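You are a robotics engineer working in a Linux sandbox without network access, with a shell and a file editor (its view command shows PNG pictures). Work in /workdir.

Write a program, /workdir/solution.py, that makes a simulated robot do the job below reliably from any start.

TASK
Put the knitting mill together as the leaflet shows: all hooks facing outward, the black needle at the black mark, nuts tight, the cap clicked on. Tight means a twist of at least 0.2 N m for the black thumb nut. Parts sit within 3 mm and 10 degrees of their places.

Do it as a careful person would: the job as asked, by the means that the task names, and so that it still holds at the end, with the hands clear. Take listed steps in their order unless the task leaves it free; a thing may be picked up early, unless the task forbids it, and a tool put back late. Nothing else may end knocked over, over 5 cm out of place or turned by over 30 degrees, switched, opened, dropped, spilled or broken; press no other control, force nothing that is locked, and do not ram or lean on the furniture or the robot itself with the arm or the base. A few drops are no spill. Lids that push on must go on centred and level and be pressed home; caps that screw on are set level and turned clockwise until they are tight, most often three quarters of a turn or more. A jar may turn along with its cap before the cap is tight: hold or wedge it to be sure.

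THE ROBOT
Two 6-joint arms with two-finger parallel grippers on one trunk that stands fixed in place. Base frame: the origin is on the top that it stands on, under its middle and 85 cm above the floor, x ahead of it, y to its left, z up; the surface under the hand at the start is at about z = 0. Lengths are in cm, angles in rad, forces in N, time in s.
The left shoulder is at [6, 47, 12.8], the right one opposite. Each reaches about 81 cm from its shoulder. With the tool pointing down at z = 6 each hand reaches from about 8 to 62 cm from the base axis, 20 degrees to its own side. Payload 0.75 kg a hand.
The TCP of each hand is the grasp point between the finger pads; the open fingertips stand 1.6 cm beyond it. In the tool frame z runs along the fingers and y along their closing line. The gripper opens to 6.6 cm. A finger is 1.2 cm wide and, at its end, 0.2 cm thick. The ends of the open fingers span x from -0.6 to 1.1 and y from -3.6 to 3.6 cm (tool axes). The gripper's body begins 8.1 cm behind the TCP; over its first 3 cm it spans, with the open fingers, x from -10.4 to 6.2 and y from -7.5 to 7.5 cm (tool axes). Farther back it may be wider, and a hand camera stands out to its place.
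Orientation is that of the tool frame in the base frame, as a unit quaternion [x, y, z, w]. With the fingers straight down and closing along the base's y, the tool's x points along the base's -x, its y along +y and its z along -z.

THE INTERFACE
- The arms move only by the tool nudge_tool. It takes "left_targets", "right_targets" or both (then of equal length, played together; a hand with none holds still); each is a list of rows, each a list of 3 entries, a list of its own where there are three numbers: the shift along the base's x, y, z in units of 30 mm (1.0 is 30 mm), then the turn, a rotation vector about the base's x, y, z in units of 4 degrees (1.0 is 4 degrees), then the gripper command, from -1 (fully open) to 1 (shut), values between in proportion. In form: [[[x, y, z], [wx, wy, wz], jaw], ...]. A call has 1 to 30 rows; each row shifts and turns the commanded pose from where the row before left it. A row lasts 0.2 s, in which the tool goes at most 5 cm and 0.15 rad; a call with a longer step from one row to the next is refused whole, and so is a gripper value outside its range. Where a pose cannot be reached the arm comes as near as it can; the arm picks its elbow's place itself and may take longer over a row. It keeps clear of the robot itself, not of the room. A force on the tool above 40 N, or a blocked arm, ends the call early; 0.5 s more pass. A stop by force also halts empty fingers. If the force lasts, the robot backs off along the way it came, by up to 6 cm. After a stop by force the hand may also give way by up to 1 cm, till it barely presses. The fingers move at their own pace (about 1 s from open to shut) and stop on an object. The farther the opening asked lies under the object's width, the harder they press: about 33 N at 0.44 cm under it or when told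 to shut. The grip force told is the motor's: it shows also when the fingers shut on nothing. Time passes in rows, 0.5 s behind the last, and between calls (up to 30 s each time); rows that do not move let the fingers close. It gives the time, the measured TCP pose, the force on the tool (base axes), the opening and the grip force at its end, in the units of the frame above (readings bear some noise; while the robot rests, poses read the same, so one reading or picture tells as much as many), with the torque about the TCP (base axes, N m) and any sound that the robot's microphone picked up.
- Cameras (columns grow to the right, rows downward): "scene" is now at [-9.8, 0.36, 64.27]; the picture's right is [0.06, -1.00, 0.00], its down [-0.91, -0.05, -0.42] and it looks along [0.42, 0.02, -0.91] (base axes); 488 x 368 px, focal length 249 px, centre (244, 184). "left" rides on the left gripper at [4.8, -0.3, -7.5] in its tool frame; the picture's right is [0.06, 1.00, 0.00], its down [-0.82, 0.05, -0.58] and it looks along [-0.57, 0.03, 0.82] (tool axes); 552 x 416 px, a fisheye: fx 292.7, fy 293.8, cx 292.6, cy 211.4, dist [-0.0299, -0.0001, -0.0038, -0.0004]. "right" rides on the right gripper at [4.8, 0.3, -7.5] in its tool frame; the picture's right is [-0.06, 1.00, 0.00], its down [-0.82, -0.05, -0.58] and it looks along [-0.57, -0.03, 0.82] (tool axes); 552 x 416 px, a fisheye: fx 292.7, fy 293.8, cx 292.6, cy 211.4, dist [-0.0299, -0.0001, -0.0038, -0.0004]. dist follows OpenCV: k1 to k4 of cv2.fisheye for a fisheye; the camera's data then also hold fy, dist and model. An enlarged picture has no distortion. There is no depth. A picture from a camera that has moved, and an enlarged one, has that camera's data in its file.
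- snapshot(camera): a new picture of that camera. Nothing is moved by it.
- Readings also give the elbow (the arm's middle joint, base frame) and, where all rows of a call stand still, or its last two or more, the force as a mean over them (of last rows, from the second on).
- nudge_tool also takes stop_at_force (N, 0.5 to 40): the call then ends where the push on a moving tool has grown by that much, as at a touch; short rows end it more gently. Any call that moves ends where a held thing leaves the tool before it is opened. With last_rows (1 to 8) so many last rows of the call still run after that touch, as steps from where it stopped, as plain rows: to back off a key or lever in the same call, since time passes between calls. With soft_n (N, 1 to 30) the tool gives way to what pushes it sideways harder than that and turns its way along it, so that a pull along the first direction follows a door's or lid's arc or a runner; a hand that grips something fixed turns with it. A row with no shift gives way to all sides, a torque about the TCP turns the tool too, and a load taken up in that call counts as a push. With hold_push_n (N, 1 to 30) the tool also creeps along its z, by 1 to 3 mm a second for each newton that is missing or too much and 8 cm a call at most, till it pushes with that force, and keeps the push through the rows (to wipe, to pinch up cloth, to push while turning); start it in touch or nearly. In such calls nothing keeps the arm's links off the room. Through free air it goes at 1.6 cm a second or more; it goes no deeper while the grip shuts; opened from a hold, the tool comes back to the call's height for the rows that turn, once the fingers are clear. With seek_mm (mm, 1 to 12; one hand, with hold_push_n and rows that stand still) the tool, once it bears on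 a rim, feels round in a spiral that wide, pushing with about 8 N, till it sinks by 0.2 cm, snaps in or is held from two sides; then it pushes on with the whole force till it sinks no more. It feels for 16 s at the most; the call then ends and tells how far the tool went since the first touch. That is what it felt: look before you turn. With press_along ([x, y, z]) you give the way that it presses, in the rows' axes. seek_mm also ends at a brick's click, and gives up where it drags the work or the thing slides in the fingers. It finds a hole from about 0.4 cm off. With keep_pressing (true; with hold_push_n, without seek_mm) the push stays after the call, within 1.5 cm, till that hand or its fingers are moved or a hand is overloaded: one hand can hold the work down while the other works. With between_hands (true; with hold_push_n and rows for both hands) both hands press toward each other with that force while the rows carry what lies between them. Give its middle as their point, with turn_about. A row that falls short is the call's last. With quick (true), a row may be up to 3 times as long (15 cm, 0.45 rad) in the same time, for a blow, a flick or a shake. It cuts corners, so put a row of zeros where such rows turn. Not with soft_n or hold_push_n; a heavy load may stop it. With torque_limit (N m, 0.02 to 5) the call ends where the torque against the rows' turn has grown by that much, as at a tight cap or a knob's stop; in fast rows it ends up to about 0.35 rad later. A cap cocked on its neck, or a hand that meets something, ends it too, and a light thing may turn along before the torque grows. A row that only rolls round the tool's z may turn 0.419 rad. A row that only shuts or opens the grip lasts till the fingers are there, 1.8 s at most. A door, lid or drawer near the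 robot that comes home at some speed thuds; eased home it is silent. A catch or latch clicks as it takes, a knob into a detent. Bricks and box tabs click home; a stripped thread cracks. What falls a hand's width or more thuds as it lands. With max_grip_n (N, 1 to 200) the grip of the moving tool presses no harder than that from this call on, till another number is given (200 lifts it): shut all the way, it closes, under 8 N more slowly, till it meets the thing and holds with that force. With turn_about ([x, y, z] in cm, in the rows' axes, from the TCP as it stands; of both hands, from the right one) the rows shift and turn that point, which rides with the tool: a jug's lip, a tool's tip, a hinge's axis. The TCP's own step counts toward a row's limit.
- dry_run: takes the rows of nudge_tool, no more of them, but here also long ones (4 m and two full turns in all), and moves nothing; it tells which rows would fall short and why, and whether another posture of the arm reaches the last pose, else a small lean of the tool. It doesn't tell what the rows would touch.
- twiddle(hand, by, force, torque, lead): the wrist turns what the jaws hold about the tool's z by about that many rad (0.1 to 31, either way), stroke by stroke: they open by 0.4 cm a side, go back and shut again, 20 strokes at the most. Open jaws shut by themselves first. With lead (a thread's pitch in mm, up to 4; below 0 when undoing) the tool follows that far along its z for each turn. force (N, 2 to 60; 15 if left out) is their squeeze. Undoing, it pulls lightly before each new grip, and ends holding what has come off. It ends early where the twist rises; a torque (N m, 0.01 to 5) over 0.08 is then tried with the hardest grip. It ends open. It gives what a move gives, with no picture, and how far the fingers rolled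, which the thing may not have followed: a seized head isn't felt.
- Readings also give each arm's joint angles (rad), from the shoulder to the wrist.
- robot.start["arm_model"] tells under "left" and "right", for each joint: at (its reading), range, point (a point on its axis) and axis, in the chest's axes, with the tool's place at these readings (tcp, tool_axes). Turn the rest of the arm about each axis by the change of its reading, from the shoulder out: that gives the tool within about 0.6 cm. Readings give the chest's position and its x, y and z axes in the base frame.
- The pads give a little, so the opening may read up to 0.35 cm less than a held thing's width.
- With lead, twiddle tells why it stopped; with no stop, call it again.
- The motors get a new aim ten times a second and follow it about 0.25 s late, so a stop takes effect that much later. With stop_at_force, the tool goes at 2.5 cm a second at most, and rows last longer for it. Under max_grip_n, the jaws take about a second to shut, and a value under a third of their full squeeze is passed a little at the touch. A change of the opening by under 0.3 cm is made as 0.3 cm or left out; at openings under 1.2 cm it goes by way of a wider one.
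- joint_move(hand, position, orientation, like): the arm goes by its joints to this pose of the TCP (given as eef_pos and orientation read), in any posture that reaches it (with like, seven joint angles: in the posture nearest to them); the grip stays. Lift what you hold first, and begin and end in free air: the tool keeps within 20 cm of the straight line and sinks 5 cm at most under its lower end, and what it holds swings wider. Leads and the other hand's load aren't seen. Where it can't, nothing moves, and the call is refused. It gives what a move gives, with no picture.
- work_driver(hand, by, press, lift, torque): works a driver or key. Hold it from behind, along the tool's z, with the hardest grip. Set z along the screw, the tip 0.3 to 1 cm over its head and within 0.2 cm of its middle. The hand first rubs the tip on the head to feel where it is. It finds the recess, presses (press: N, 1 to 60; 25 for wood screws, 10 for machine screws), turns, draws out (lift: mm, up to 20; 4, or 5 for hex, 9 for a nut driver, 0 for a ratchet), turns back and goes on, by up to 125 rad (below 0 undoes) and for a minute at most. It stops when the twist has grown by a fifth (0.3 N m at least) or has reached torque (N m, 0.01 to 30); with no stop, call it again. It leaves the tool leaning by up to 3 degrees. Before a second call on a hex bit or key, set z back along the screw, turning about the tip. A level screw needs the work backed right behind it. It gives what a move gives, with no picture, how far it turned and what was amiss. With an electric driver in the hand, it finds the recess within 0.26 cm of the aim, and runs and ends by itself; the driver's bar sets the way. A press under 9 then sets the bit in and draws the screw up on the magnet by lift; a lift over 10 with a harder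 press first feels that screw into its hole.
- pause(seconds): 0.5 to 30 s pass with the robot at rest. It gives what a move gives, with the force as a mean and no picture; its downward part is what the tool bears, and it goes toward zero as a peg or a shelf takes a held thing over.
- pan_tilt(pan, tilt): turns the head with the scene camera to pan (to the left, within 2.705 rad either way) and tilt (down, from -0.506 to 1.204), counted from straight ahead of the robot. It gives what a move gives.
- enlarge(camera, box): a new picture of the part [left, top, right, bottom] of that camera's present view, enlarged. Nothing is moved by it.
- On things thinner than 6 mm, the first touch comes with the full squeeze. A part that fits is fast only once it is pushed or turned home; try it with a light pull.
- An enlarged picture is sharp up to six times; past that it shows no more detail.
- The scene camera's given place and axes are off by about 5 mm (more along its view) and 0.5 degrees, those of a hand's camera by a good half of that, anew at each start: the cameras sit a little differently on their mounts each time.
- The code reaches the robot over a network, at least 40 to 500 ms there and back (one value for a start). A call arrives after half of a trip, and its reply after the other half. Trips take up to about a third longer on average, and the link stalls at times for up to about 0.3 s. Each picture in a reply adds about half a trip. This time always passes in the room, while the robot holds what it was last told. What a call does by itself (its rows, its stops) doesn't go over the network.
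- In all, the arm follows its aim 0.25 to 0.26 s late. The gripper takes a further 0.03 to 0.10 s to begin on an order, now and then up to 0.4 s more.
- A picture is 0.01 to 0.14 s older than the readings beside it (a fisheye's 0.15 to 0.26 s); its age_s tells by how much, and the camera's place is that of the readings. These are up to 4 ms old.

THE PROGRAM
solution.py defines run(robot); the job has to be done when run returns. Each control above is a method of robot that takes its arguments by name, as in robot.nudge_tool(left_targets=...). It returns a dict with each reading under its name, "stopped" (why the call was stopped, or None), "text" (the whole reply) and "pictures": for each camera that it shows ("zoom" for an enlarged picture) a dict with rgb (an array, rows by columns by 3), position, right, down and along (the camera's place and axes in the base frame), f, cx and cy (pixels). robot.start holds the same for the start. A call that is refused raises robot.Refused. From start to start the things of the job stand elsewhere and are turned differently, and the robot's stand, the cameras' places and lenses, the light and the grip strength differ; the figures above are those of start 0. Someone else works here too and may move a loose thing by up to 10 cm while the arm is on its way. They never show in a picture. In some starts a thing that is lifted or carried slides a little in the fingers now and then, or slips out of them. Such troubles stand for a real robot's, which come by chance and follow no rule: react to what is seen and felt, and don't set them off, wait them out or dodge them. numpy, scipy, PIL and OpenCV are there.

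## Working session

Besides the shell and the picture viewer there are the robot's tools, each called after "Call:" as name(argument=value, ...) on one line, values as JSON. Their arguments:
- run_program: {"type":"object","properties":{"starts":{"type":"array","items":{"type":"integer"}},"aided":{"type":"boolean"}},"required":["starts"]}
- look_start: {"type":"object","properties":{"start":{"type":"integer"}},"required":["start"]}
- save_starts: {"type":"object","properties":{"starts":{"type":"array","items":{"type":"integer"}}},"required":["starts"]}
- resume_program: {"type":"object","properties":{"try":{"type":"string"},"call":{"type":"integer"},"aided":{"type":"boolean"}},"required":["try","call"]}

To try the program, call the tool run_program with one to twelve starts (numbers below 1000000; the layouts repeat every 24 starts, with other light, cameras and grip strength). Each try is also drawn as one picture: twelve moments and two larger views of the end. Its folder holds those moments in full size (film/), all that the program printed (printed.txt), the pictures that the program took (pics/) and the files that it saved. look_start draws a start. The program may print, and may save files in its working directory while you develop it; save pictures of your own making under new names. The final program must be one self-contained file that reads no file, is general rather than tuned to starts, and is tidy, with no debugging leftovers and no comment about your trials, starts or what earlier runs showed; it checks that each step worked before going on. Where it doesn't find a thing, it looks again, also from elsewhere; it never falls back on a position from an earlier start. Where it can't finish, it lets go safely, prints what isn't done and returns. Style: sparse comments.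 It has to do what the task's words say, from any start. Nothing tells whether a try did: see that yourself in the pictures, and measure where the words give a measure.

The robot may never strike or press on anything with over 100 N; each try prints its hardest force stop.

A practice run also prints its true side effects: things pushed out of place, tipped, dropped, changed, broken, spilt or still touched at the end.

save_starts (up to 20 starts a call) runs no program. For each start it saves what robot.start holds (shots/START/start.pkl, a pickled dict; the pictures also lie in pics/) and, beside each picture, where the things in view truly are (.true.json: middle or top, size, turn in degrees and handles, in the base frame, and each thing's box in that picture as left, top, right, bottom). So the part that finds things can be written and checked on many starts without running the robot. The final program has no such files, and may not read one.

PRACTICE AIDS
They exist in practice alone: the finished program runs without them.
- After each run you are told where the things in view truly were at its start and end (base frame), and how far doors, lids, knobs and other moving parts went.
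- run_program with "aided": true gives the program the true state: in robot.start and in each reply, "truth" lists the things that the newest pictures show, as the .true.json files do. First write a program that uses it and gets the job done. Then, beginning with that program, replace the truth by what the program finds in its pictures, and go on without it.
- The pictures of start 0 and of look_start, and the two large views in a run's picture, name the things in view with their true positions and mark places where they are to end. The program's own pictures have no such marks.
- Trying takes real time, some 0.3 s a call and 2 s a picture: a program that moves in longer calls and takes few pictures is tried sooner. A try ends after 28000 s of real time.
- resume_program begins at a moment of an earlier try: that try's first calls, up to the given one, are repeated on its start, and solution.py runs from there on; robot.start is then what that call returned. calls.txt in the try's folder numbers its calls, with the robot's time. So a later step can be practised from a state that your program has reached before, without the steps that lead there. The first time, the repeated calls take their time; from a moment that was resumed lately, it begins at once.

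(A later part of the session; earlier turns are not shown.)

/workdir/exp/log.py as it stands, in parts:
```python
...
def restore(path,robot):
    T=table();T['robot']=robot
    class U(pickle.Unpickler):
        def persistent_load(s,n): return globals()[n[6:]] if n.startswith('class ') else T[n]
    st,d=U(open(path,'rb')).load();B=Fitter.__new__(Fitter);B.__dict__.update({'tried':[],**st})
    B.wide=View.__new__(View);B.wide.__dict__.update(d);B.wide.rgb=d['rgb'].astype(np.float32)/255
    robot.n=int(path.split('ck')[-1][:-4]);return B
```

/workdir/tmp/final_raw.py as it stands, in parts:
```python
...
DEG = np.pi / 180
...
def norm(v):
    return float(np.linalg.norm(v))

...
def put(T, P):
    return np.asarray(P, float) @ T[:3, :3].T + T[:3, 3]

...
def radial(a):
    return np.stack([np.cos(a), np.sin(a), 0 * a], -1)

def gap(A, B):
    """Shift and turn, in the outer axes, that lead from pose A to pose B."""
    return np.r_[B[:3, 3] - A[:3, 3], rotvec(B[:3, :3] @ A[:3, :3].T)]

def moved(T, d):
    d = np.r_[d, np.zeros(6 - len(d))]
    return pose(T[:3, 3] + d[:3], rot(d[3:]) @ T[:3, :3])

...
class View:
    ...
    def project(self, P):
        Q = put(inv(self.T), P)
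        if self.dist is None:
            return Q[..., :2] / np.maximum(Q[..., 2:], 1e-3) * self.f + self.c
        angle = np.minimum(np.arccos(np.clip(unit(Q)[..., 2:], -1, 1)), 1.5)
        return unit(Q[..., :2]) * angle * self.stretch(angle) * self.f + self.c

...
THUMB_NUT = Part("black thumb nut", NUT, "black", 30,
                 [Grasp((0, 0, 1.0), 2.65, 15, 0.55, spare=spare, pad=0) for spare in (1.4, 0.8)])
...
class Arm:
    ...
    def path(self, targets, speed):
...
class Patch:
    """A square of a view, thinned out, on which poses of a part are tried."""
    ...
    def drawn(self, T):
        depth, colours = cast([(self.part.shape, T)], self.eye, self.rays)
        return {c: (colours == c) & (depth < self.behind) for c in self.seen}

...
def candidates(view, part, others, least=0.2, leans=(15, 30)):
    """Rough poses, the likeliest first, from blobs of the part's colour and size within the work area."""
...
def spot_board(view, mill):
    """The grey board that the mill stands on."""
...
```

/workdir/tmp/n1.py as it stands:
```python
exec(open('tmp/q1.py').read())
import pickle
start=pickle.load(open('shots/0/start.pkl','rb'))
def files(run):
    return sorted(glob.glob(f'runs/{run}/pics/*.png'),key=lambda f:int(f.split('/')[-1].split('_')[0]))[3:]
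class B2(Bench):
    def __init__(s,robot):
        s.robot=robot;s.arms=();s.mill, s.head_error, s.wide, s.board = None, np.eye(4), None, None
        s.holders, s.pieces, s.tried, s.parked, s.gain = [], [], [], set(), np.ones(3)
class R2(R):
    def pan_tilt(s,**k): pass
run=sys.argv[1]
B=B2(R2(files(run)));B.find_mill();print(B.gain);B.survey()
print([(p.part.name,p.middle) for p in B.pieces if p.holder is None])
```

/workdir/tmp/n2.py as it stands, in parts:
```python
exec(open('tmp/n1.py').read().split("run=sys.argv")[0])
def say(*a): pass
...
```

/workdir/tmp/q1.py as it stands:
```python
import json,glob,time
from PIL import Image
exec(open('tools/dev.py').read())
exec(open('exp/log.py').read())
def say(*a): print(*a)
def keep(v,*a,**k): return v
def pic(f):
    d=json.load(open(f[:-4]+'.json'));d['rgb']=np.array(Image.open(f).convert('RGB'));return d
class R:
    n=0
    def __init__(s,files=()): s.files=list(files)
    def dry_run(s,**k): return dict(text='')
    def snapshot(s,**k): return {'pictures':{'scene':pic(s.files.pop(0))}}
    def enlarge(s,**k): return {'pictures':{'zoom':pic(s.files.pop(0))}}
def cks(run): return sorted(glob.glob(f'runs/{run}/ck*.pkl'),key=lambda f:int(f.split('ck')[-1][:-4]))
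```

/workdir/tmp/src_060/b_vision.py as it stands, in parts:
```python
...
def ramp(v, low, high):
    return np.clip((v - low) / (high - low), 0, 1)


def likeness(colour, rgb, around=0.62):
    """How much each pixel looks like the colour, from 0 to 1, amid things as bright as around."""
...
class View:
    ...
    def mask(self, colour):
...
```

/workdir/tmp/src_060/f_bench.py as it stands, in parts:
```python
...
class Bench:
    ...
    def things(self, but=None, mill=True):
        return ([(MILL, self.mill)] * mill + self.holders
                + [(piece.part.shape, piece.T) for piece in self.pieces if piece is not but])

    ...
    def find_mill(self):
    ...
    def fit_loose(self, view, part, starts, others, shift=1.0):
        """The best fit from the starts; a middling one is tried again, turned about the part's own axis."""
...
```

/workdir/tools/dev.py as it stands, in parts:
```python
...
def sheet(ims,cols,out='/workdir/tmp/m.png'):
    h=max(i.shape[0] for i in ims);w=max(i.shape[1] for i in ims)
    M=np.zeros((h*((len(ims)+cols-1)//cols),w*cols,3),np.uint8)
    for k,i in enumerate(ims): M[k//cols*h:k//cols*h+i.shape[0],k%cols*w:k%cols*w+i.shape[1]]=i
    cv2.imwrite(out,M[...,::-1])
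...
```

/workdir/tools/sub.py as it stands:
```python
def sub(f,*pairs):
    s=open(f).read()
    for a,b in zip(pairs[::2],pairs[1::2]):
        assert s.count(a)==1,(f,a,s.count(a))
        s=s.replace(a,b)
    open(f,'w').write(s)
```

View /workdir/tmp/m.png

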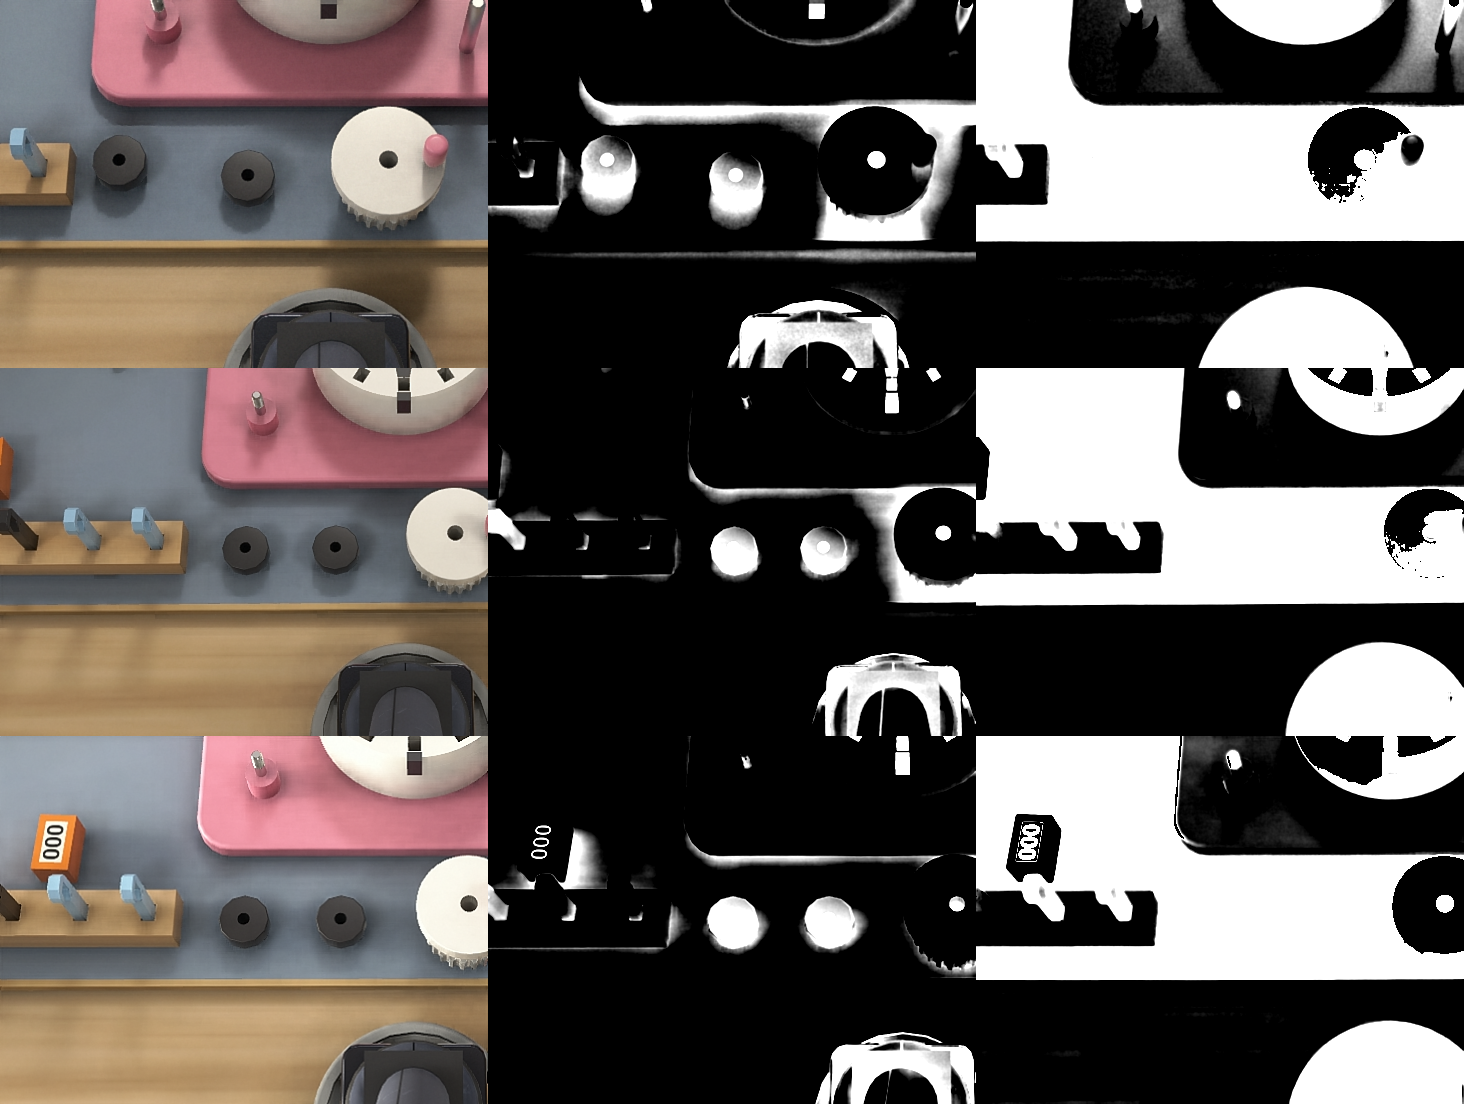

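```bash
cd /workdir && grep -n "def fit_loose" -A16 src/f_bench.py; grep -n "def spot(" -A18 src/f_bench.py; cat tools/sub.py; cat > tmp/n3.py <<'P'
exec(open('tmp/n1.py').read().split("run=sys.argv")[0])
def say(*a): pass
import os
runs=[os.path.basename(d) for d in sorted(glob.glob('runs/0[456]*_start*')) if os.path.isdir(d+'/pics') and len(os.listdir(d+'/pics'))>60]
seen=set();todo=[]
for r in runs[::-1]:
    s=r.split('_')[1]
    if s not in seen: seen.add(s);todo.append(r)
k=int(sys.argv[1])
for run in todo[k::2]:
    fs=files(run)
    try:
        B=B2(R2(fs));B.find_mill()
    except Exception as e: print(run,'skip',e);continue
    B.board = spot_board(B.wide, B.mill), B.mill
    best=None
    for f in fs[:22]:
        if not f.endswith('zoom.png'): continue
        v=View(pic(f),B.gain);v.T=B.head_error@v.T
        if v.T[2,3]<50: continue
        u=v.project(np.array([11,7,1.5]))
        d=norm(u-v.size/2)
        if v.f[0]>1200 and (best is None or d<best[0]): best=(d,v)
    if best is None or best[0]>150: print(run,'no view');continue
    v=best[1];out=[]
    for starts in candidates(v,THUMB_NUT,B.things())[:3]:
        fit=B.fit_loose(v,THUMB_NUT,starts,B.things())
        more=[moved(fit.T,0.5*radial(a*DEG)) for a in range(0,360,60)]
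        f2=B.fit_loose(v,THUMB_NUT,more,B.things())
        out.append('%.2f/%.2f(%.2f) %s d%.2f'%(fit.score,f2.score,f2.share,put(f2.T,THUMB_NUT.middle)[:2].round(1),norm(gap(fit.T,f2.T)[:2])))
    print(run,' | '.join(out),flush=True)
P
(timeout 550 python3 tmp/n3.py 0 > tmp/n3_0.txt 2>&1 & timeout 550 python3 tmp/n3.py 1 > tmp/n3_1.txt 2>&1; wait); cat tmp/n3_0.txt tmp/n3_1.txt
```

```text
197:    def fit_loose(self, view, part, starts, others, shift=1.0):
198-        """The best fit from the starts; a middling one is tried again, turned about the part's own axis."""
199-        def fitted(T):
200-            prior = spread([shift, shift, 0.5], [3, 3, 10 if part.yaws(T) else 0.1], pivot=T[:3, :3] @ part.middle)
201-            return best_fit([view], part, [T], prior, others)
202-
203-        fit = max(map(fitted, starts), key=lambda fit: fit.score)
204-        if 0.3 < fit.score < 0.85 and part in (TEAL, CRANK, GREEN):
205-            patch = Patch(view, part, put(fit.T, part.middle), others)
206-            rival = fitted(max((fit.T @ spin(a * DEG) for a in range(0, part.period, 12)), key=patch.overlap))
207-            say("   spun %.2f against %.2f" % (rival.score, fit.score), rel(fit.T, rival.T))  #D
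208-            fit = rival if rival.score > fit.score + 0.05 else fit
209-        return fit
210-
211-    def set_down(self, view, part, T, others, doubt):
212-        """Fits a part again as one that lies flat, if it lies on one level and leans by less than doubt degrees."""
213-        P = put(T, part.corners)
180:    def spot(self, view, enlarge, part, wanted):
181-        """Adds the pieces of a kind that a view shows, each checked in an enlargement."""
182-        found = 0
183-        for rough in candidates(view, part, self.things(), 0.05, ())[:wanted + 4]:
184-            middle = put(rough[0], part.middle)
185-            close = enlarge(middle, np.clip(110 / part.radius / view.scale(middle), 1.4, 6))
186-            for starts in candidates(close, part, self.things())[:2]:
187-                fit = self.fit_loose(close, part, starts, self.things())
188-                say("  spot", part.name, "%.2f" % fit.score, put(fit.T, part.middle))  #D
189-                shown = close.shows(close.project(put(fit.T, part.corners))).mean()
190-                if fit.score > 0.62 and shown > 0.7 and found < wanted:
191-                    self.pieces.append(Piece(part, self.set_down(close, part, fit.T, self.things(), 25).T))
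192-                    found += 1
193-            if found == wanted:
194-                break
195-        return found
196-
197-    def fit_loose(self, view, part, starts, others, shift=1.0):
198-        """The best fit from the starts; a middling one is tried again, turned about the part's own axis."""
def sub(f,*pairs):
    s=open(f).read()
    for a,b in zip(pairs[::2],pairs[1::2]):
        assert s.count(a)==1,(f,a,s.count(a))
        s=s.replace(a,b)
    open(f,'w').write(s)
060_start95 0.89/0.90(0.85) [10.8  9.2] d0.00 | 0.83/0.86(0.75) [10.7  4. ] d0.04 | 0.35/0.35(0.12) [14.1 18. ] d0.04
060_start123 0.84/0.85(0.84) [10.9  8.5] d0.01 | 0.76/0.77(0.79) [10.9  3.3] d0.02
060_start121 0.86/0.86(0.77) [10.5  9.3] d0.01 | 0.78/0.79(0.73) [10.4  4.1] d0.01
060_start119 0.88/0.89(0.75) [11.5  9.9] d0.02 | 0.80/0.83(0.69) [11.4  4.6] d0.04 | 0.32/0.32(0.11) [14.7 18. ] d0.65
060_start117 0.81/0.83(0.79) [11.5  9. ] d0.00 | 0.76/0.78(0.76) [11.5  3.8] d0.02 | 0.22/0.24(0.07) [ 9.4 -2.2] d0.30
060_start115 0.81/0.83(0.77) [11.3  9.2] d0.01 | 0.78/0.78(0.75) [11.2  4. ] d0.01 | 0.17/0.18(0.08) [ 8.7 -2. ] d0.51
059_start9 0.87/0.88(0.83) [10.8 10.4] d0.02 | 0.81/0.82(0.78) [10.7  5.2] d0.05 | 0.44/0.56(0.59) [23.3 20.5] d0.47
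059_start7 no view
059_start5 0.87/0.87(0.80) [11.1  9.2] d0.01 | 0.82/0.82(0.74) [11.   3.9] d0.02
059_start3 0.85/0.86(0.86) [10.8  8.4] d0.02 | 0.78/0.78(0.78) [10.7  3.2] d0.05
059_start10 0.85/0.86(0.84) [10.7  9.8] d0.03 | 0.77/0.78(0.71) [10.7  4.6] d0.02 | 0.48/0.50(0.47) [11.3 23.5] d0.00
058_start94 no view
058_start71 no view
058_start69 0.80/0.82(0.67) [11.4  9.7] d0.01 | 0.80/0.83(0.74) [11.3  4.5] d0.01 | 0.28/0.36(0.18) [15.2 -5.6] d0.38
058_start113 0.81/0.83(0.80) [11.3  8.5] d0.02 | 0.76/0.78(0.79) [11.2  3.3] d0.04 | 0.19/0.21(0.09) [21.2 20.6] d0.81
058_start111 0.88/0.88(0.76) [10.7  9.3] d0.00 | 0.81/0.82(0.73) [10.6  4.1] d0.03 | 0.20/0.18(0.30) [21. 24.] d0.48
058_start109 0.86/0.87(0.83) [10.4  9.6] d0.02 | 0.76/0.77(0.70) [10.4  4.4] d0.07 | 0.17/0.20(0.07) [14.6  0.6] d0.69
055_start22 0.79/0.78(0.66) [10.8  9.2] d0.01 | 0.75/0.76(0.68) [10.7  4. ] d0.02 | 0.27/0.28(0.13) [ 8.9 -0.5] d0.03
055_start17 0.80/0.82(0.67) [9.3 9.1] d0.01 | 0.80/0.81(0.72) [9.3 3.9] d0.04 | 0.19/0.26(0.11) [18.9 21.2] d0.81
055_start0 0.85/0.86(0.71) [11. 10.] d0.02 | 0.80/0.81(0.70) [10.9  4.8] d0.03
053_start46 no view
053_start44 0.87/0.88(0.81) [11.2 10.3] d0.01 | 0.80/0.81(0.76) [11.2  5.1] d0.01
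053_start21 0.80/0.82(0.81) [11.6  8.3] d0.01 | 0.73/0.75(0.73) [11.6  3.1] d0.02 | 0.20/0.19(0.12) [ 9.9 -2.6] d0.07
053_start106 no view
053_start104 0.89/0.90(0.82) [11.8  9.5] d0.00 | 0.85/0.86(0.75) [11.8  4.3] d0.02 | 0.34/0.38(0.29) [22.7 18.9] d0.03
052_start98 0.82/0.82(0.78) [11.2  3.6] d0.02 | 0.78/0.84(0.78) [12.1 10. ] d0.01 | 0.39/0.37(0.11) [3.6 0.9] d0.22
052_start96 0.75/0.79(0.79) [10.4  9.5] d0.02 | 0.47/0.68(0.72) [10.4  4.3] d0.88 | 0.33/0.38(0.12) [13.9 -6.2] d0.13
052_start90 0.83/0.84(0.78) [12.1  3.6] d0.02 | 0.78/0.84(0.75) [12.9 10.3] d0.03 | 0.29/0.30(0.10) [15.8 -6.6] d0.03
052_start88 no view
052_start102 0.89/0.90(0.87) [10.8  9.6] d0.00 | 0.83/0.84(0.75) [10.7  4.4] d0.02
052_start100 no view
050_start79 skip the mill's base is not to be seen
048_start86 no view
048_start84 no view
048_start82 no view
048_start80 0.85/0.86(0.87) [11.2  8.5] d0.01 | 0.79/0.79(0.80) [11.1  3.3] d0.05 | 0.54/0.55(0.48) [11.8 22.1] d0.03
048_start77 0.77/0.81(0.80) [10.7  9.1] d0.01 | 0.72/0.75(0.76) [10.6  3.8] d0.08 | 0.29/0.32(0.11) [ 7.9 -1.2] d0.50
047_start75 0.80/0.82(0.74) [11.   8.8] d0.01 | 0.77/0.77(0.74) [10.9  3.6] d0.02 | 0.38/0.37(0.13) [3.8 0.8] d0.53
047_start73 no view
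047_start67 0.87/0.87(0.76) [11.3  8.7] d0.01 | 0.78/0.80(0.73) [11.2  3.5] d0.03 | 0.22/0.26(0.07) [20.  12.7] d0.46
047_start65 0.76/0.78(0.65) [11.4  4.2] d0.02 | 0.76/0.76(0.63) [11.4  9.4] d0.08 | 0.34/0.34(0.09) [21.2 20.4] d0.22
047_start63 no view
047_start60 0.84/0.85(0.81) [11.5  9.4] d0.01 | 0.81/0.82(0.78) [11.5  4.2] d0.06 | 0.28/0.31(0.09) [ 9.7 -0.8] d0.59
046_start61 no view
046_start58 0.78/0.81(0.64) [10.4  9.2] d0.05 | 0.81/0.82(0.69) [10.3  3.9] d0.02 | 0.56/0.58(0.58) [10.8 22.7] d0.00
046_start56 no view
046_start54 0.80/0.81(0.71) [9.9 8.5] d0.01 | 0.76/0.77(0.74) [9.8 3.2] d0.02 | 0.39/0.39(0.14) [2.4 0.2] d0.02
046_start50 0.80/0.80(0.78) [9.7 3.6] d0.05 | 0.79/0.82(0.75) [10.6 10. ] d0.04 | 0.13/0.17(0.00) [10.9 11.8] d0.70
044_start37 0.87/0.88(0.77) [11.1  9. ] d0.01 | 0.82/0.83(0.73) [11.1  3.8] d0.02
043_start49 no view
043_start42 0.83/0.86(0.74) [10.8  4.3] d0.04 | 0.67/0.75(0.64) [11.7 11. ] d0.01 | 0.27/0.28(0.13) [14.7 -5.9] d0.02
043_start40 0.86/0.87(0.85) [10.5  9.2] d0.01 | 0.81/0.82(0.77) [10.4  4.1] d0.02 | 0.26/0.44(0.36) [11.1 22.9] d1.03
043_start38 no view
042_start29 no view
060_start93 no view
060_start122 0.48/0.63(0.64) [10.6  3.3] d0.90 | 0.44/0.57(0.48) [11.4  9.8] d0.46 | 0.37/0.39(0.17) [3.  0.3] d0.21
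060_start120 0.87/0.87(0.83) [11.6  9.1] d0.01 | 0.77/0.78(0.71) [11.5  3.9] d0.06 | 0.25/0.23(0.00) [16.9 22.2] d0.05
060_start118 0.87/0.88(0.82) [11.2  9.3] d0.03 | 0.80/0.80(0.76) [11.1  4.2] d0.03
060_start116 0.85/0.86(0.77) [11.6  8.8] d0.01 | 0.77/0.78(0.73) [11.5  3.5] d0.04
060_start114 0.77/0.78(0.74) [11.3  3.2] d0.08 | 0.67/0.72(0.66) [12.1  9.9] d0.03 | 0.24/0.28(0.05) [ 4.5 -0.5] d0.50
059_start8 0.88/0.88(0.75) [12.3  8.7] d0.01 | 0.80/0.82(0.73) [12.2  3.4] d0.01
059_start6 no view
059_start4 0.87/0.88(0.82) [12.1 10.2] d0.01 | 0.80/0.81(0.75) [12.1  5. ] d0.04 | 0.41/0.46(0.24) [23.4 23.2] d0.02
059_start2 0.78/0.80(0.75) [10.9  4.1] d0.03 | 0.76/0.80(0.73) [11.7 10.5] d0.03 | 0.38/0.38(0.13) [3.4 1.1] d0.05
059_start1 0.88/0.89(0.78) [10.8  8.4] d0.00 | 0.82/0.83(0.73) [10.8  3.2] d0.02
058_start92 no view
058_start70 no view
058_start68 0.88/0.89(0.79) [10.7 10.2] d0.01 | 0.79/0.80(0.68) [10.7  5. ] d0.05 | 0.20/0.22(0.07) [19.6 13.9] d0.26
058_start112 0.88/0.89(0.80) [10.9  8.8] d0.00 | 0.83/0.84(0.75) [10.9  3.6] d0.02
058_start110 0.84/0.86(0.82) [10.7  9.9] d0.01 | 0.78/0.79(0.76) [10.6  4.7] d0.04 | 0.71/0.74(0.54) [22.  24.5] d0.02
058_start108 0.89/0.90(0.81) [10.4  8.7] d0.01 | 0.84/0.86(0.75) [10.4  3.5] d0.03 | 0.24/0.48(0.44) [11.  22.3] d1.00
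055_start20 0.82/0.84(0.82) [10.3 10.1] d0.00 | 0.75/0.76(0.79) [10.3  4.8] d0.01 | 0.33/0.35(0.12) [ 8.6 -0.4] d0.42
055_start13 no view
053_start47 0.78/0.80(0.65) [11.2  8.9] d0.00 | 0.80/0.80(0.66) [11.1  3.6] d0.05 | 0.30/0.35(0.11) [14.9 -6.6] d0.04
053_start45 no view
053_start23 0.85/0.86(0.82) [10.6  9.1] d0.01 | 0.77/0.78(0.74) [10.6  4. ] d0.02 | 0.22/0.22(0.10) [14. 18.] d0.05
053_start107 0.77/0.79(0.69) [11.3  5.4] d0.01 | 0.68/0.75(0.66) [12.3 11.9] d0.01
053_start105 no view
052_start99 0.88/0.88(0.75) [10.9  9.2] d0.00 | 0.80/0.80(0.69) [10.9  4. ] d0.01 | 0.29/0.29(0.11) [ 9.2 -0.8] d0.30
052_start97 0.88/0.89(0.74) [11.1 10.3] d0.01 | 0.83/0.85(0.70) [11.   5.1] d0.01 | 0.39/0.38(0.15) [3.6 1.8] d0.39
052_start91 0.79/0.81(0.78) [10.9  8.9] d0.01 | 0.74/0.76(0.75) [10.9  3.7] d0.03 | 0.47/0.50(0.48) [11.5 22.5] d0.03
052_start89 no view
052_start103 0.88/0.89(0.79) [10.8  9.6] d0.00 | 0.82/0.83(0.75) [10.8  4.4] d0.03 | 0.43/0.43(0.27) [20.7 16.3] d0.03
052_start101 no view
051_start11 0.76/0.77(0.74) [11.3  4. ] d0.02 | 0.77/0.80(0.80) [12.3 10.5] d0.02 | 0.32/0.35(0.15) [15.  -6.3] d0.14
048_start87 no view
048_start85 no view
048_start83 0.80/0.81(0.77) [10.1  3.5] d0.00 | 0.76/0.81(0.76) [11. 10.] d0.00 | 0.46/0.50(0.18) [2.6 0.4] d0.03
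048_start81 no view
048_start78 0.82/0.83(0.79) [10.7  8.8] d0.01 | 0.77/0.79(0.75) [10.7  3.6] d0.04
048_start76 0.89/0.89(0.76) [11.   9.3] d0.00 | 0.81/0.81(0.73) [11.   4.1] d0.03 | 0.36/0.46(0.79) [22.8 22.9] d0.56
047_start74 0.81/0.81(0.71) [11.7  4.1] d0.03 | 0.75/0.82(0.72) [12.5 10.5] d0.01 | 0.39/0.38(0.09) [4.2 0.8] d0.40
047_start72 no view
047_start66 0.79/0.81(0.78) [10.9  3.8] d0.02 | 0.74/0.79(0.71) [11.8 10.5] d0.01
047_start64 no view
047_start62 0.87/0.87(0.79) [11.5  9.9] d0.01 | 0.82/0.83(0.75) [11.4  4.7] d0.01 | 0.33/0.41(0.50) [22.9 24.6] d0.34
047_start51 0.82/0.83(0.76) [11.3  9.4] d0.01 | 0.77/0.79(0.74) [11.2  4.2] d0.03 | 0.22/0.23(0.12) [ 9.1 -1.5] d0.22
046_start59 0.77/0.78(0.70) [11.1  3. ] d0.03 | 0.73/0.79(0.70) [12.1  9.5] d0.02 | 0.51/0.51(0.45) [17.9 -9.1] d0.03
046_start57 0.87/0.88(0.74) [11.2  9. ] d0.00 | 0.79/0.80(0.69) [11.1  3.8] d0.04 | 0.38/0.39(0.14) [3.5 0.9] d0.02
046_start55 0.81/0.83(0.71) [11.6  8.8] d0.01 | 0.78/0.79(0.70) [11.5  3.6] d0.03 | 0.25/0.26(0.16) [21.5 15.5] d0.87
046_start52 no view
046_start48 0.90/0.90(0.83) [11.3  9.2] d0.02 | 0.82/0.84(0.72) [11.2  4. ] d0.03
043_start53 0.87/0.87(0.77) [11.2  9.7] d0.00 | 0.81/0.82(0.77) [11.2  4.5] d0.04
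043_start43 0.87/0.88(0.81) [11.2  9.3] d0.00 | 0.81/0.82(0.77) [11.2  4.2] d0.02 | 0.22/0.24(0.09) [ 9.5 -1.7] d0.36
043_start41 0.90/0.90(0.78) [10.9  9. ] d0.02 | 0.82/0.83(0.68) [10.9  3.8] d0.01 | 0.23/0.47(0.40) [11.5 22.6] d1.01
043_start39 0.88/0.89(0.84) [11.5  8.7] d0.01 | 0.82/0.84(0.77) [11.4  3.5] d0.06 | 0.23/0.32(0.16) [12.6 22.3] d0.65
043_start31 no view
042_start25 no view
```

```bash
cd /workdir && grep -n "def mask" -A14 src/b_vision.py; cat > tmp/n4.py <<'P'
exec(open('tmp/n1.py').read().split("run=sys.argv")[0])
def say(*a): pass
import os,pickle
rows=[]
runs=['060_start122','052_start96','060_start114','043_start42','053_start107','060_start95','060_start119','060_start123','058_start110','046_start58','046_start59','048_start77','059_start9','059_start2','047_start65','048_start80','052_start91','051_start11']
out=[]
for run in runs:
    fs=files(run);B=B2(R2(fs));B.find_mill();B.board = spot_board(B.wide, B.mill), B.mill
    best=None
    for f in fs[:22]:
        if not f.endswith('zoom.png'): continue
        v=View(pic(f),B.gain);v.T=B.head_error@v.T
        if v.T[2,3]<50: continue
        d=norm(v.project(np.array([11,7,1.5]))-v.size/2)
        if v.f[0]>1200 and (best is None or d<best[0]): best=(d,v)
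    v=best[1];out.append((run,v.rgb,v.T,v.f,v.c,v.size,B.mill))
    rgb=cv2.GaussianBlur(v.rgb,(0,0),.7);m=v.mask('black');cool=(rgb[...,2]-rgb[...,0])/(rgb.max(2)+.03)
    txt=''
    for starts in candidates(v,THUMB_NUT,B.things())[:2]:
        fit=B.fit_loose(v,THUMB_NUT,starts,B.things())
        fit=B.fit_loose(v,THUMB_NUT,[moved(fit.T,0.5*radial(a*DEG)) for a in range(0,360,60)],B.things())
        p=Patch(v,THUMB_NUT,put(fit.T,THUMB_NUT.middle),B.things());dr=p.drawn(fit.T)['black']
        x,y=p.uv.round().astype(int).T
        a=cool[y,x][dr];b=cool[y,x][~dr&(m[y,x]>.4)]
        txt+=' nut %s shadow %s n%d'%(np.percentile(a,[10,50,90]).round(2),np.percentile(b,[10,50,90]).round(2) if len(b) else '',len(b))
    print(run,txt,flush=True)
P
python3 tmp/n4.py
```

```text
94:    def mask(self, colour):
95-        rgb = cv2.GaussianBlur(self.rgb, (0, 0), 0.7)
96-        if colour == "white":
97-            return ramp(rgb.min(2) / np.percentile(rgb.min(2), 99.5), 0.74, 0.88) * likeness(colour, rgb)
98-        if colour != "black":
99-            return likeness(colour, rgb)
100-        grey = ramp(np.ptp(rgb, axis=2) / (rgb.max(2) + 0.02), 0.36, 0.26) * (rgb.min(2) < 0.8)
101-        reach = 2.5 * self.f[0] / self.T[2, 3]
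102-        weight = grey * rgb.max(2) ** 2 + 1e-3
103-        around = ndimage.uniform_filter(weight * rgb.max(2), 2 * reach) / ndimage.uniform_filter(weight, 2 * reach)
104-        return likeness(colour, rgb, np.maximum(around, 0.3))
105-
106-    def sample(self, uv):
107-        uv = uv.astype(np.float32)
108-        return cv2.remap(self.rgb, uv[..., 0], uv[..., 1], cv2.INTER_CUBIC,
060_start122  nut [-0.06 -0.05  0.04] shadow [0.07 0.14 0.16] n652 nut [-0.06 -0.04  0.05] shadow [0.06 0.13 0.15] n713
052_start96  nut [-0.07 -0.06  0.04] shadow [-0.04  0.13  0.14] n560 nut [-0.07 -0.06  0.03] shadow [-0.04  0.13  0.14] n599
060_start114  nut [-0.07 -0.06  0.01] shadow [-0.08  0.11  0.13] n406 nut [-0.07 -0.06  0.  ] shadow [-0.02  0.09  0.12] n931
043_start42  nut [-0.06 -0.05  0.03] shadow [0.   0.11 0.13] n432 nut [-0.07 -0.05  0.04] shadow [0.04 0.08 0.11] n1114
053_start107  nut [-0.06 -0.05  0.03] shadow [0.07 0.13 0.14] n424 nut [-0.07 -0.05  0.05] shadow [0.08 0.11 0.14] n955
060_start95  nut [-0.05 -0.04  0.04] shadow [0.03 0.11 0.14] n282 nut [-0.05 -0.04  0.05] shadow [0.01 0.12 0.14] n424
060_start119  nut [-0.07 -0.05  0.04] shadow [0.   0.13 0.16] n340 nut [-0.06 -0.05  0.03] shadow [0.01 0.13 0.15] n390
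060_start123  nut [-0.05 -0.04  0.05] shadow [-0.06  0.13  0.15] n347 nut [-0.05 -0.04  0.05] shadow [-0.06  0.13  0.15] n358
058_start110  nut [-0.08 -0.07  0.02] shadow [-0.09  0.1   0.12] n400 nut [-0.08 -0.07  0.01] shadow [-0.08  0.1   0.12] n423
046_start58  nut [-0.1  -0.07 -0.  ] shadow [-0.04  0.12  0.14] n498 nut [-0.1  -0.07 -0.01] shadow [-0.04  0.11  0.13] n446
046_start59  nut [-0.07 -0.05  0.03] shadow [-0.06  0.11  0.12] n457 nut [-0.07 -0.05  0.03] shadow [-0.    0.09  0.11] n759
048_start77  nut [-0.05 -0.04  0.06] shadow [0.02 0.14 0.15] n538 nut [-0.05 -0.05  0.04] shadow [-0.01  0.13  0.14] n535
059_start9  nut [-0.06 -0.05  0.02] shadow [-0.03  0.1   0.13] n281 nut [-0.06 -0.05  0.02] shadow [-0.04  0.11  0.13] n329
059_start2  nut [-0.08 -0.06  0.03] shadow [-0.07  0.1   0.12] n385 nut [-0.08 -0.06  0.02] shadow [-0.    0.07  0.1 ] n665
047_start65  nut [-0.07 -0.05  0.03] shadow [0.04 0.11 0.13] n614 nut [-0.08 -0.06  0.03] shadow [0.05 0.11 0.14] n769
048_start80  nut [-0.05 -0.04  0.07] shadow [0.04 0.12 0.14] n320 nut [-0.05 -0.04  0.06] shadow [0.06 0.12 0.14] n342
052_start91  nut [-0.06 -0.04  0.06] shadow [0.03 0.12 0.14] n438 nut [-0.06 -0.04  0.04] shadow [0.04 0.12 0.14] n435
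051_start11  nut [-0.06 -0.05  0.04] shadow [-0.06  0.11  0.13] n389 nut [-0.06 -0.05  0.04] shadow [-0.01  0.09  0.12] n654
```

```bash
cd /workdir && python3 - <<'P'
exec(open('tools/sub.py').read())
sub('src/b_vision.py',"""        return likeness(colour, rgb, np.maximum(around, 0.3))
""","""        shadow = ramp((rgb[..., 2] - rgb[..., 0]) / (rgb.max(2) + 0.03), 0.05, 0.11)  # keeps the board's hue
        return likeness(colour, rgb, np.maximum(around, 0.3)) * (1 - shadow)
""")
P
grep -nE "black|nut" runs/058_start110/log.txt | cut -c1-170 | head -40; grep -nE "^ *\[[0-9]+ " runs/058_start110/log.txt | head -5; cat exp/log.py | head -60
```

```text
21:  spot black thumb nut 0.84 [10.72  9.93  1.75]
22:  spot black thumb nut 0.78 [10.63  4.72  1.96]
29:black thumb nut [110.8  91.7   9.   -0.    0.    0.7]
30:black thumb nut [110.8  39.7   9.1  -0.1  -0.1  -0. ]
105:== 2 black thumb nut right cost 0.65 t 183.0 call 94  yaw/lean [(75, 0), (45, 0)]
166:== 3 black thumb nut left cost 0.06 t 353.7 call 194  yaw/lean [(-75, 0), (-77, 0)]
225:== 4 black needle left cost 0.63 t 515.9 call 292  yaw/lean [(0, 0), (-2, 0)]
622:  review black needle 0.90 0.39 [-0.3  0.  -0.1  0.6 -0.5 -0.2]
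638:  review black thumb nut 0.73 0.70 [-0.5 -0.9 -0.3  0.1  0.  -0.2]
639:  review black thumb nut 0.84 0.68 [ 0.3  0.1  0.4 -0.  -0.  -0.4]
1:   [0 scene]
2:   [1 scene]
3:   [2 scene]
4:   [3 scene]
6:   [4 scene]
import pickle, time
np.set_printoptions(precision=2, suppress=True, linewidth=200)
SAVED=[];LAGLOG=[];LOG=[]
def say(*a):
    LOG.append(' '.join(str(x) for x in a))
def keep(v,tag,a=None,**k):
    if a is not None: k.update(side=a.side,width=a.width)
    d=dict(v.__dict__);d['rgb']=(v.rgb*255).round().astype(np.uint8);d['hands']=[];d.pop('fingers',0);d['tag']=tag;d.update(k);SAVED.append(d);say('   [%d %s]'%(len(SAVED)-1,tag));return v
def dump(extra=None):
    pickle.dump((SAVED,extra),open('views.pkl','wb'));pickle.dump(LAGLOG,open('lag.pkl','wb'));open('log.txt','w').write('\n'.join(LOG)+'\n')
MM=np.r_[[10]*3,[57.3]*3]
def rel(A,Bt):
    D=inv(A)@Bt;return (np.r_[D[:3,3],rotvec(D[:3,:3])]*MM).round(1)
def wrel(A,Bt): return (gap(A,Bt)*MM).round(1)
def sounds(a): return [l[:90] for l in a.reply['text'].split('\n')[0:] if not l.startswith(('left_','right_','chest','head pan','left joints','right joints','t:','stops so far')) and l.strip() and l not in QUIET]
QUIET=set();MOUTH=False
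def brief(r): return ' / '.join(l for l in r['text'].split('\n') if not any(l.startswith(k) for k in ('left_','right_','chest','head pan','left joints','right joints')))
TRUTH={}
class Spy:
    def __init__(s,r): s.r=r;s.n=0;s.t=0
    def __getattr__(s,k):
        f=getattr(s.r,k)
        if k in('start','Refused'): return f
        def g(**a):
            r=f(**a);s.n+=1;s.t=r.get('t',s.t)
            if r.get('truth'):
                TRUTH['now']=r['truth']
            return r
        return g
def truth(name,near=None):
    L=TRUTH.get('now',[]);L=L.get('things',[]) if isinstance(L,dict) else L
    L=[t for t in L if name in t['name']]
    if near is not None: L=sorted(L,key=lambda t:norm(np.array(t['centre'][:2])-near[:2]))[:1]
    return [{k:v for k,v in t.items() if k not in('box',)} for t in L]
def guarded(body,ck=None):
    def run(robot):
        robot=Spy(robot);B=restore(ck,robot) if ck else Fitter(robot)
        try: body(B,robot)
        except Exception:
            import traceback;say(traceback.format_exc());print(traceback.format_exc()[-600:])
        finally: dump(dict(mill=B.mill))
    return run

def table():
    G=globals();T={}
    for k,v in list(G.items()):
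        if isinstance(v,Part):
            T['part '+k]=v
            for i,g in enumerate(v.grasps): T.setdefault('grasp %s %d'%(k,i),g)
    for k in ('MILL','RACK','BLOCK'): T[k]=G[k]
    for i,s in enumerate(SEATS): T['seat %d'%i]=s
    return T
def checkpoint(B,k):
    ids={id(v):n for n,v in table().items()};ids[id(B.robot)]='robot'
    class P(pickle.Pickler):
        def persistent_id(s,o): return ids.get(id(o)) or ('class '+o.__name__ if isinstance(o,type) and globals().get(o.__name__) is o else None)
    wide,B.wide=B.wide,None;d=dict(wide.__dict__);d['rgb']=(wide.rgb*255).astype(np.uint8)
    for a in B.arms: a.whole.rgb=None;a.reply={k:v for k,v in a.reply.items() if k!='pictures'}
    P(open('ck%d.pkl'%B.robot.n,'wb')).dump((B.__dict__,d));B.wide=wide
    say('# ck seat',k,'call',B.robot.n)
```

```bash
cd /workdir && sed -i 's/^for run in todo\[k::2\]:/for run in todo[k::2]:\n    if any(run in l and ("no view" in l or "skip" in l) for l in open(f"tmp\/n3_{k}.txt")): continue/' tmp/n3.py && (timeout 550 python3 tmp/n3.py 0 > tmp/n3b_0.txt 2>&1 & timeout 550 python3 tmp/n3.py 1 > tmp/n3b_1.txt 2>&1; wait); python3 - <<'P'
import re,numpy as np
def rd(p):
    D={}
    for k in (0,1):
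        for l in open(f'/workdir/tmp/{p}_{k}.txt'):
            m=re.findall(r'([\d.]+)/([\d.]+)\([\d.]+\) \[ *([-\d.]+) +([-\d.]+) *\] d([\d.]+)',l)
            if m: D[l.split()[0]]=np.array(m,float)
    return D
A,B=rd('n3'),rd('n3b')
for name,D in (('old',A),('new',B)):
    t=[];f=[]
    for r,a in D.items():
        isn=(abs(a[:,2]-11)<2.5)&(a[:,3]>2)&(a[:,3]<13)
        t+=[(x,r) for x in a[isn,0]];f+=[(x,r) for x in a[~isn,0]]
        if isn.sum()!=2: print(name,r,'nuts',isn.sum())
    print(name,len(t),'true lowest',sorted(t)[:6],'median',np.median([x for x,_ in t]));print('   false highest',sorted(f)[::-1][:6])
P
```

```text
old 046_start50 nuts 3
old 147 true lowest [(np.float64(0.13), '046_start50'), (np.float64(0.44), '060_start122'), (np.float64(0.47), '052_start96'), (np.float64(0.48), '060_start122'), (np.float64(0.67), '043_start42'), (np.float64(0.67), '060_start114')] median 0.81
   false highest [(np.float64(0.71), '058_start110'), (np.float64(0.56), '046_start58'), (np.float64(0.54), '048_start80'), (np.float64(0.51), '046_start59'), (np.float64(0.48), '059_start10'), (np.float64(0.47), '052_start91')]
new 047_start66 nuts 3
new 147 true lowest [(np.float64(0.14), '047_start66'), (np.float64(0.7), '060_start122'), (np.float64(0.73), '043_start42'), (np.float64(0.73), '060_start122'), (np.float64(0.75), '052_start96'), (np.float64(0.76), '060_start114')] median 0.86
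   false highest [(np.float64(0.58), '048_start77'), (np.float64(0.57), '053_start104'), (np.float64(0.57), '046_start58'), (np.float64(0.56), '060_start117'), (np.float64(0.56), '048_start80'), (np.float64(0.54), '046_start48')]
```

```bash
cd /workdir && sed -n 105,135p runs/058_start110/log.txt | cut -c1-150; sed -n 225,250p runs/058_start110/log.txt | cut -c1-150; sed -n 612,623p runs/058_start110/log.txt | cut -c1-120; grep -E "048_start77|053_start104|060_start117|046_start48" tmp/n3b_*.txt
```

```text
== 2 black thumb nut right cost 0.65 t 183.0 call 94  yaw/lean [(75, 0), (45, 0)]
  rival 0.80 against 0.80
  inspect 0.80 0.53 0.97 [ 0.2 -0.1 -0.7 -0.8  0.3 -0. ]
    sink 0.9 [[-1.0, -0.4, 7.9]] [-0.2  0.  -0.2]
    sink 0.0 [[-0.3, 0.9, 0.6]] [ 0.1  0.  -0.2]
  at grasp [-0.1  1.4  1.5  0.  -0.1 -0.2]
  width 2.55 [-0.   1.7  0.8  0.1 -0.1 -0.5]
   [28 wide]
   mill 0.63 n 259 [ 0.2 -0.1 -0.1 -0.4 -0.1 -0.2]
  in hand 0.86 0.72 [ 0.3  0.1  0.2 -0.2  0.6  0.4] slid 0.86 [ 0.3  0.1  0.2 -0.2  0.6  0.4] width 2.55 odds 0.1
   landmark 1.87 [-0.4 -0.2  0. ]
   [29 landmark]
    sink 0.5 [[0.1, 0.2, 6.2]] [-0.1  0.3 -0. ]
    sink 0.0 [[0.4, -0.3, -0.6]] [0.2 0.2 0. ]
   lower 0.90 [-0.4  0.5  9.8 -0.1  0.   0.5] [2.0, 2.6, 6.0] []
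   lower 0.55 [ 0.2  0.1  5.2  0.   0.2 -0.2] [0.3, 2.6, 7.0] []
   lower 0.25 [ 0.2  0.2  5.2  0.2  0.  -0.2] [4.2, 4.6, 16.0] []
  centre 0.74 0.50 0.84 [ 0.2  0.2 -0.1  0.1 -0.6  4.2] [-0.8  0.3]
    sink 0.3 [[0.1, 0.0, 2.9]] [-0.  -0.2 -0.1]
    sink 0.0 [[-0.2, 1.5, 1.3]] [ 0.1  0.3 -0.1]
    sink 0.0 [[-0.6, -1.0, -1.5]] [-0.1 -0.1 -0.1]
    sink 0.0 [[-0.2, -0.5, -1.6]] [ 0.1 -0.   0.1]
     roll 7.1 q6 2.782 lag 0.012 [-1.4 -0.8 -2.1] [-2.3, -2.7, -0.3] 0.01 2.55 []
  centre 0.75 0.54 0.84 [-1.  -0.6  0.1  0.1 -0.8 14.1] [-0.8 -0.5]
    sink 0.3 [[-0.1, 0.7, 2.0]] [0.3 0.2 0. ]
    sink 0.0 [[-0.4, 0.4, 0.9]] [ 0.2  0.1 -0. ]
     roll 12.7 q6 2.794 lag 0.021 [-1.1  0.2  0.6] [-0.4, 0.5, 0.2] -0.03 2.58 []
     roll 18.2 q6 2.784 lag 0.025 [-1.5  0.8  0.8] [0.9, 1.7, 0.2] 0.0 2.58 []
  centre 0.73 0.49 0.85 [-2.  -1.1  0.2  0.6 -0.7  3.2] [-0.5 -0.3]
    sink 0.3 [[-0.9, 0.2, 3.3]] [ 0.1  0.2 -0.4]
    sink 0.0 [[0.4, -0.2, -0.3]] [ 0.1 -0.   0.2]
== 4 black needle left cost 0.63 t 515.9 call 292  yaw/lean [(0, 0), (-2, 0)]
   margin [0.14]
  inspect 0.68 0.61 0.93 [-0.5  1.2  0.   0.6  0.3  0.2]
    sink 0.9 [[-1.3, 0.0, 9.9]] [ 0.3 -0.1  0.1]
    sink 0.0 [[-0.2, -0.6, 0.6]] [ 0.2 -0.1 -0. ]
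  at grasp [ 0.3 -0.2  0.1 -0.1  0.2  0. ]
  width 0.54 [ 0.3 -0.1  0.  -0.1  0.2  0. ]
   [36 wide]
   mill 0.67 n 544 [-0.2  0.5  0.3 -0.   0.1  0. ]
  in hand 0.74 0.89 [-0.6  0.8 -0.3  1.   0.7 -0. ] slid 0.74 [-0.6  0.8 -0.5  1.   0.6  0.1] width 0.54 odds 3.8
    sink 0.5 [[-1.4, -1.7, 6.7]] [ 0.1  0.1 -0.1]
    sink 0.0 [[1.3, -0.7, -1.0]] [ 0.  -0.2 -0.1]
    sink 0.0 [[0.2, -0.8, -1.1]] [ 0.1  0.2 -0.1]
    sink 0.0 [[0.2, 0.1, -1.8]] [-0.1 -0.2  0.3]
   lower 2.25 [ 0.7  0.7 24.2  0.2 -0.1 -0.2] [4.2, -14.6, 3.6] []
   lower 1.15 [-0.2 -0.  13.  -0.   0.   0.1] [0.3, -2.7, 5.7] []
   lower 0.00 [ 0.1  0.1  2.1 -0.1  0.1  0.1] [-0.3, -4.3, 5.6] []
   lower -0.30 [-0.5 -0.3 -0.6 -0.3  0.1 -0.2] [1.9, -9.1, 13.7] []
   margin []
  check 0.50 0.57 0.92 [-0.1  0.3 -1.4  0.4 -0.1  0.2]
# ck seat 5 call 314
== 5 blue needle right cost 0.65 t 549.5 call 315  yaw/lean [(0, 0), (28, 0)]
   margin [0.3]
  inspect 0.91 0.78 0.85 [ 0.6 -0.1 -0.3 -0.2 -0.1 -0. ]
    sink 0.9 [[1.0, -1.6, 8.8]] [ 0.1  0.1 -0.2]
    sink 0.0 [[-0.1, -0.1, 0.8]] [0.2 0.1 0.1]
   lower 0.00 [ 0.5 -0.1  1.5  0.1 -0.1 -0.1] [0.6, -2.2, 4.7] []
   lower -0.30 [ 0.5  0.2 -1.5  0.2  0.1 -0. ] [-0.3, -0.7, 4.1] []
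   margin [0.39, 0.3, 0.35]
  check 0.77 0.44 0.91 [ 1.2 -3.  -1.6 -1.6 -0.4 -0.2]
   [59 scene]
   [60 scene]
  track 0.68 [ 0.1 -0.   0.   0.  -0.  -0.1]
   [61 scene]
  review blue needle 0.52 0.58 [-0.2 -0.1 -0.1 -0.1 -0.4 -0.2]
  review blue needle 0.85 0.84 [-0.3 -0.1 -0.2 -0.4 -0.9  0.1]
  review black needle 0.90 0.39 [-0.3  0.  -0.1  0.6 -0.5 -0.2]
  review blue needle 0.87 0.77 [-0.4  0.1 -0.3  0.1 -0.5 -0.1]
tmp/n3b_0.txt:060_start117 0.86/0.87(0.79) [11.5  9. ] d0.00 | 0.81/0.81(0.77) [11.5  3.9] d0.02 | 0.56/0.54(0.47) [12.1 22.6] d0.02
tmp/n3b_0.txt:053_start104 0.93/0.94(0.82) [11.8  9.5] d0.01 | 0.90/0.90(0.77) [11.8  4.3] d0.03 | 0.57/0.61(0.53) [12.3 23.1] d0.04
tmp/n3b_0.txt:048_start77 0.85/0.85(0.81) [10.7  9. ] d0.02 | 0.79/0.79(0.77) [10.6  3.9] d0.04 | 0.58/0.59(0.52) [11.3 22.7] d0.04
tmp/n3b_1.txt:046_start48 0.93/0.93(0.83) [11.2  9.2] d0.02 | 0.88/0.88(0.72) [11.2  4. ] d0.03 | 0.54/0.55(0.48) [11.9 22.9] d0.03
```

```bash
cd /workdir && cat > tmp/n5.py <<'P'
exec(open('tmp/n1.py').read().split("run=sys.argv")[0])
def say(*a): pass
import re
ims=[]
for run in ('058_start110','058_start68','058_start69','058_start112','058_start94','058_start113'):
    B=restore(cks(run)[3],R());L=open(f'runs/{run}/log.txt').read()
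    fs=files(run);calls=[l.split() for l in open(f'runs/{run}/calls.txt')];pc=[int(c[0]) for c in calls if c[3] in('snapshot','enlarge')]
    assert len(pc)==len(fs)
    at={int(k):(side,int(c)) for k,side,c in re.findall(r'== (\d+) [a-z ]+ (left|right) cost .*? call (\d+)',L)}
    def zooms(k): return [f for f,c in zip(fs,pc) if at[k][1]<=c<at[k+1][1] and f.endswith('zoom.png')]
    z2,z4=zooms(2),zooms(4)
    for f,k in ((z2[0],2),(z2[1],2),(z2[3],2),(z4[0],4),(z4[1],4),(z4[-1],4),([f for f in fs if f.endswith('zoom.png')][-3],None)):
        gain=B.gain if k is None else B.arms[at[k][0]=='right'].gain
        v=View(pic(f),gain);rgb=cv2.GaussianBlur(v.rgb,(0,0),.7)
        new=v.mask('black');sh=ramp((rgb[...,2]-rgb[...,0])/(rgb.max(2)+.03),.05,.11)
        grey = ramp(np.ptp(rgb, axis=2) / (rgb.max(2) + 0.02), 0.36, 0.26) * (rgb.min(2) < 0.8)
        reach = 2.5 * v.f[0] / v.T[2, 3];weight = grey * rgb.max(2) ** 2 + 1e-3
        around = ndimage.uniform_filter(weight * rgb.max(2), 2 * reach) / ndimage.uniform_filter(weight, 2 * reach)
        old=likeness('black',rgb,np.maximum(around,.3))
        im=v.rgb*(1-.5*old[...,None])+.6*np.stack([old-new,new,0*new],-1)
        ims.append(cv2.resize((im.clip(0,1)*255).astype(np.uint8),(224,168),interpolation=cv2.INTER_AREA))
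sheet(ims,7)
P
python3 tmp/n5.py
```

```text
(no output)
```

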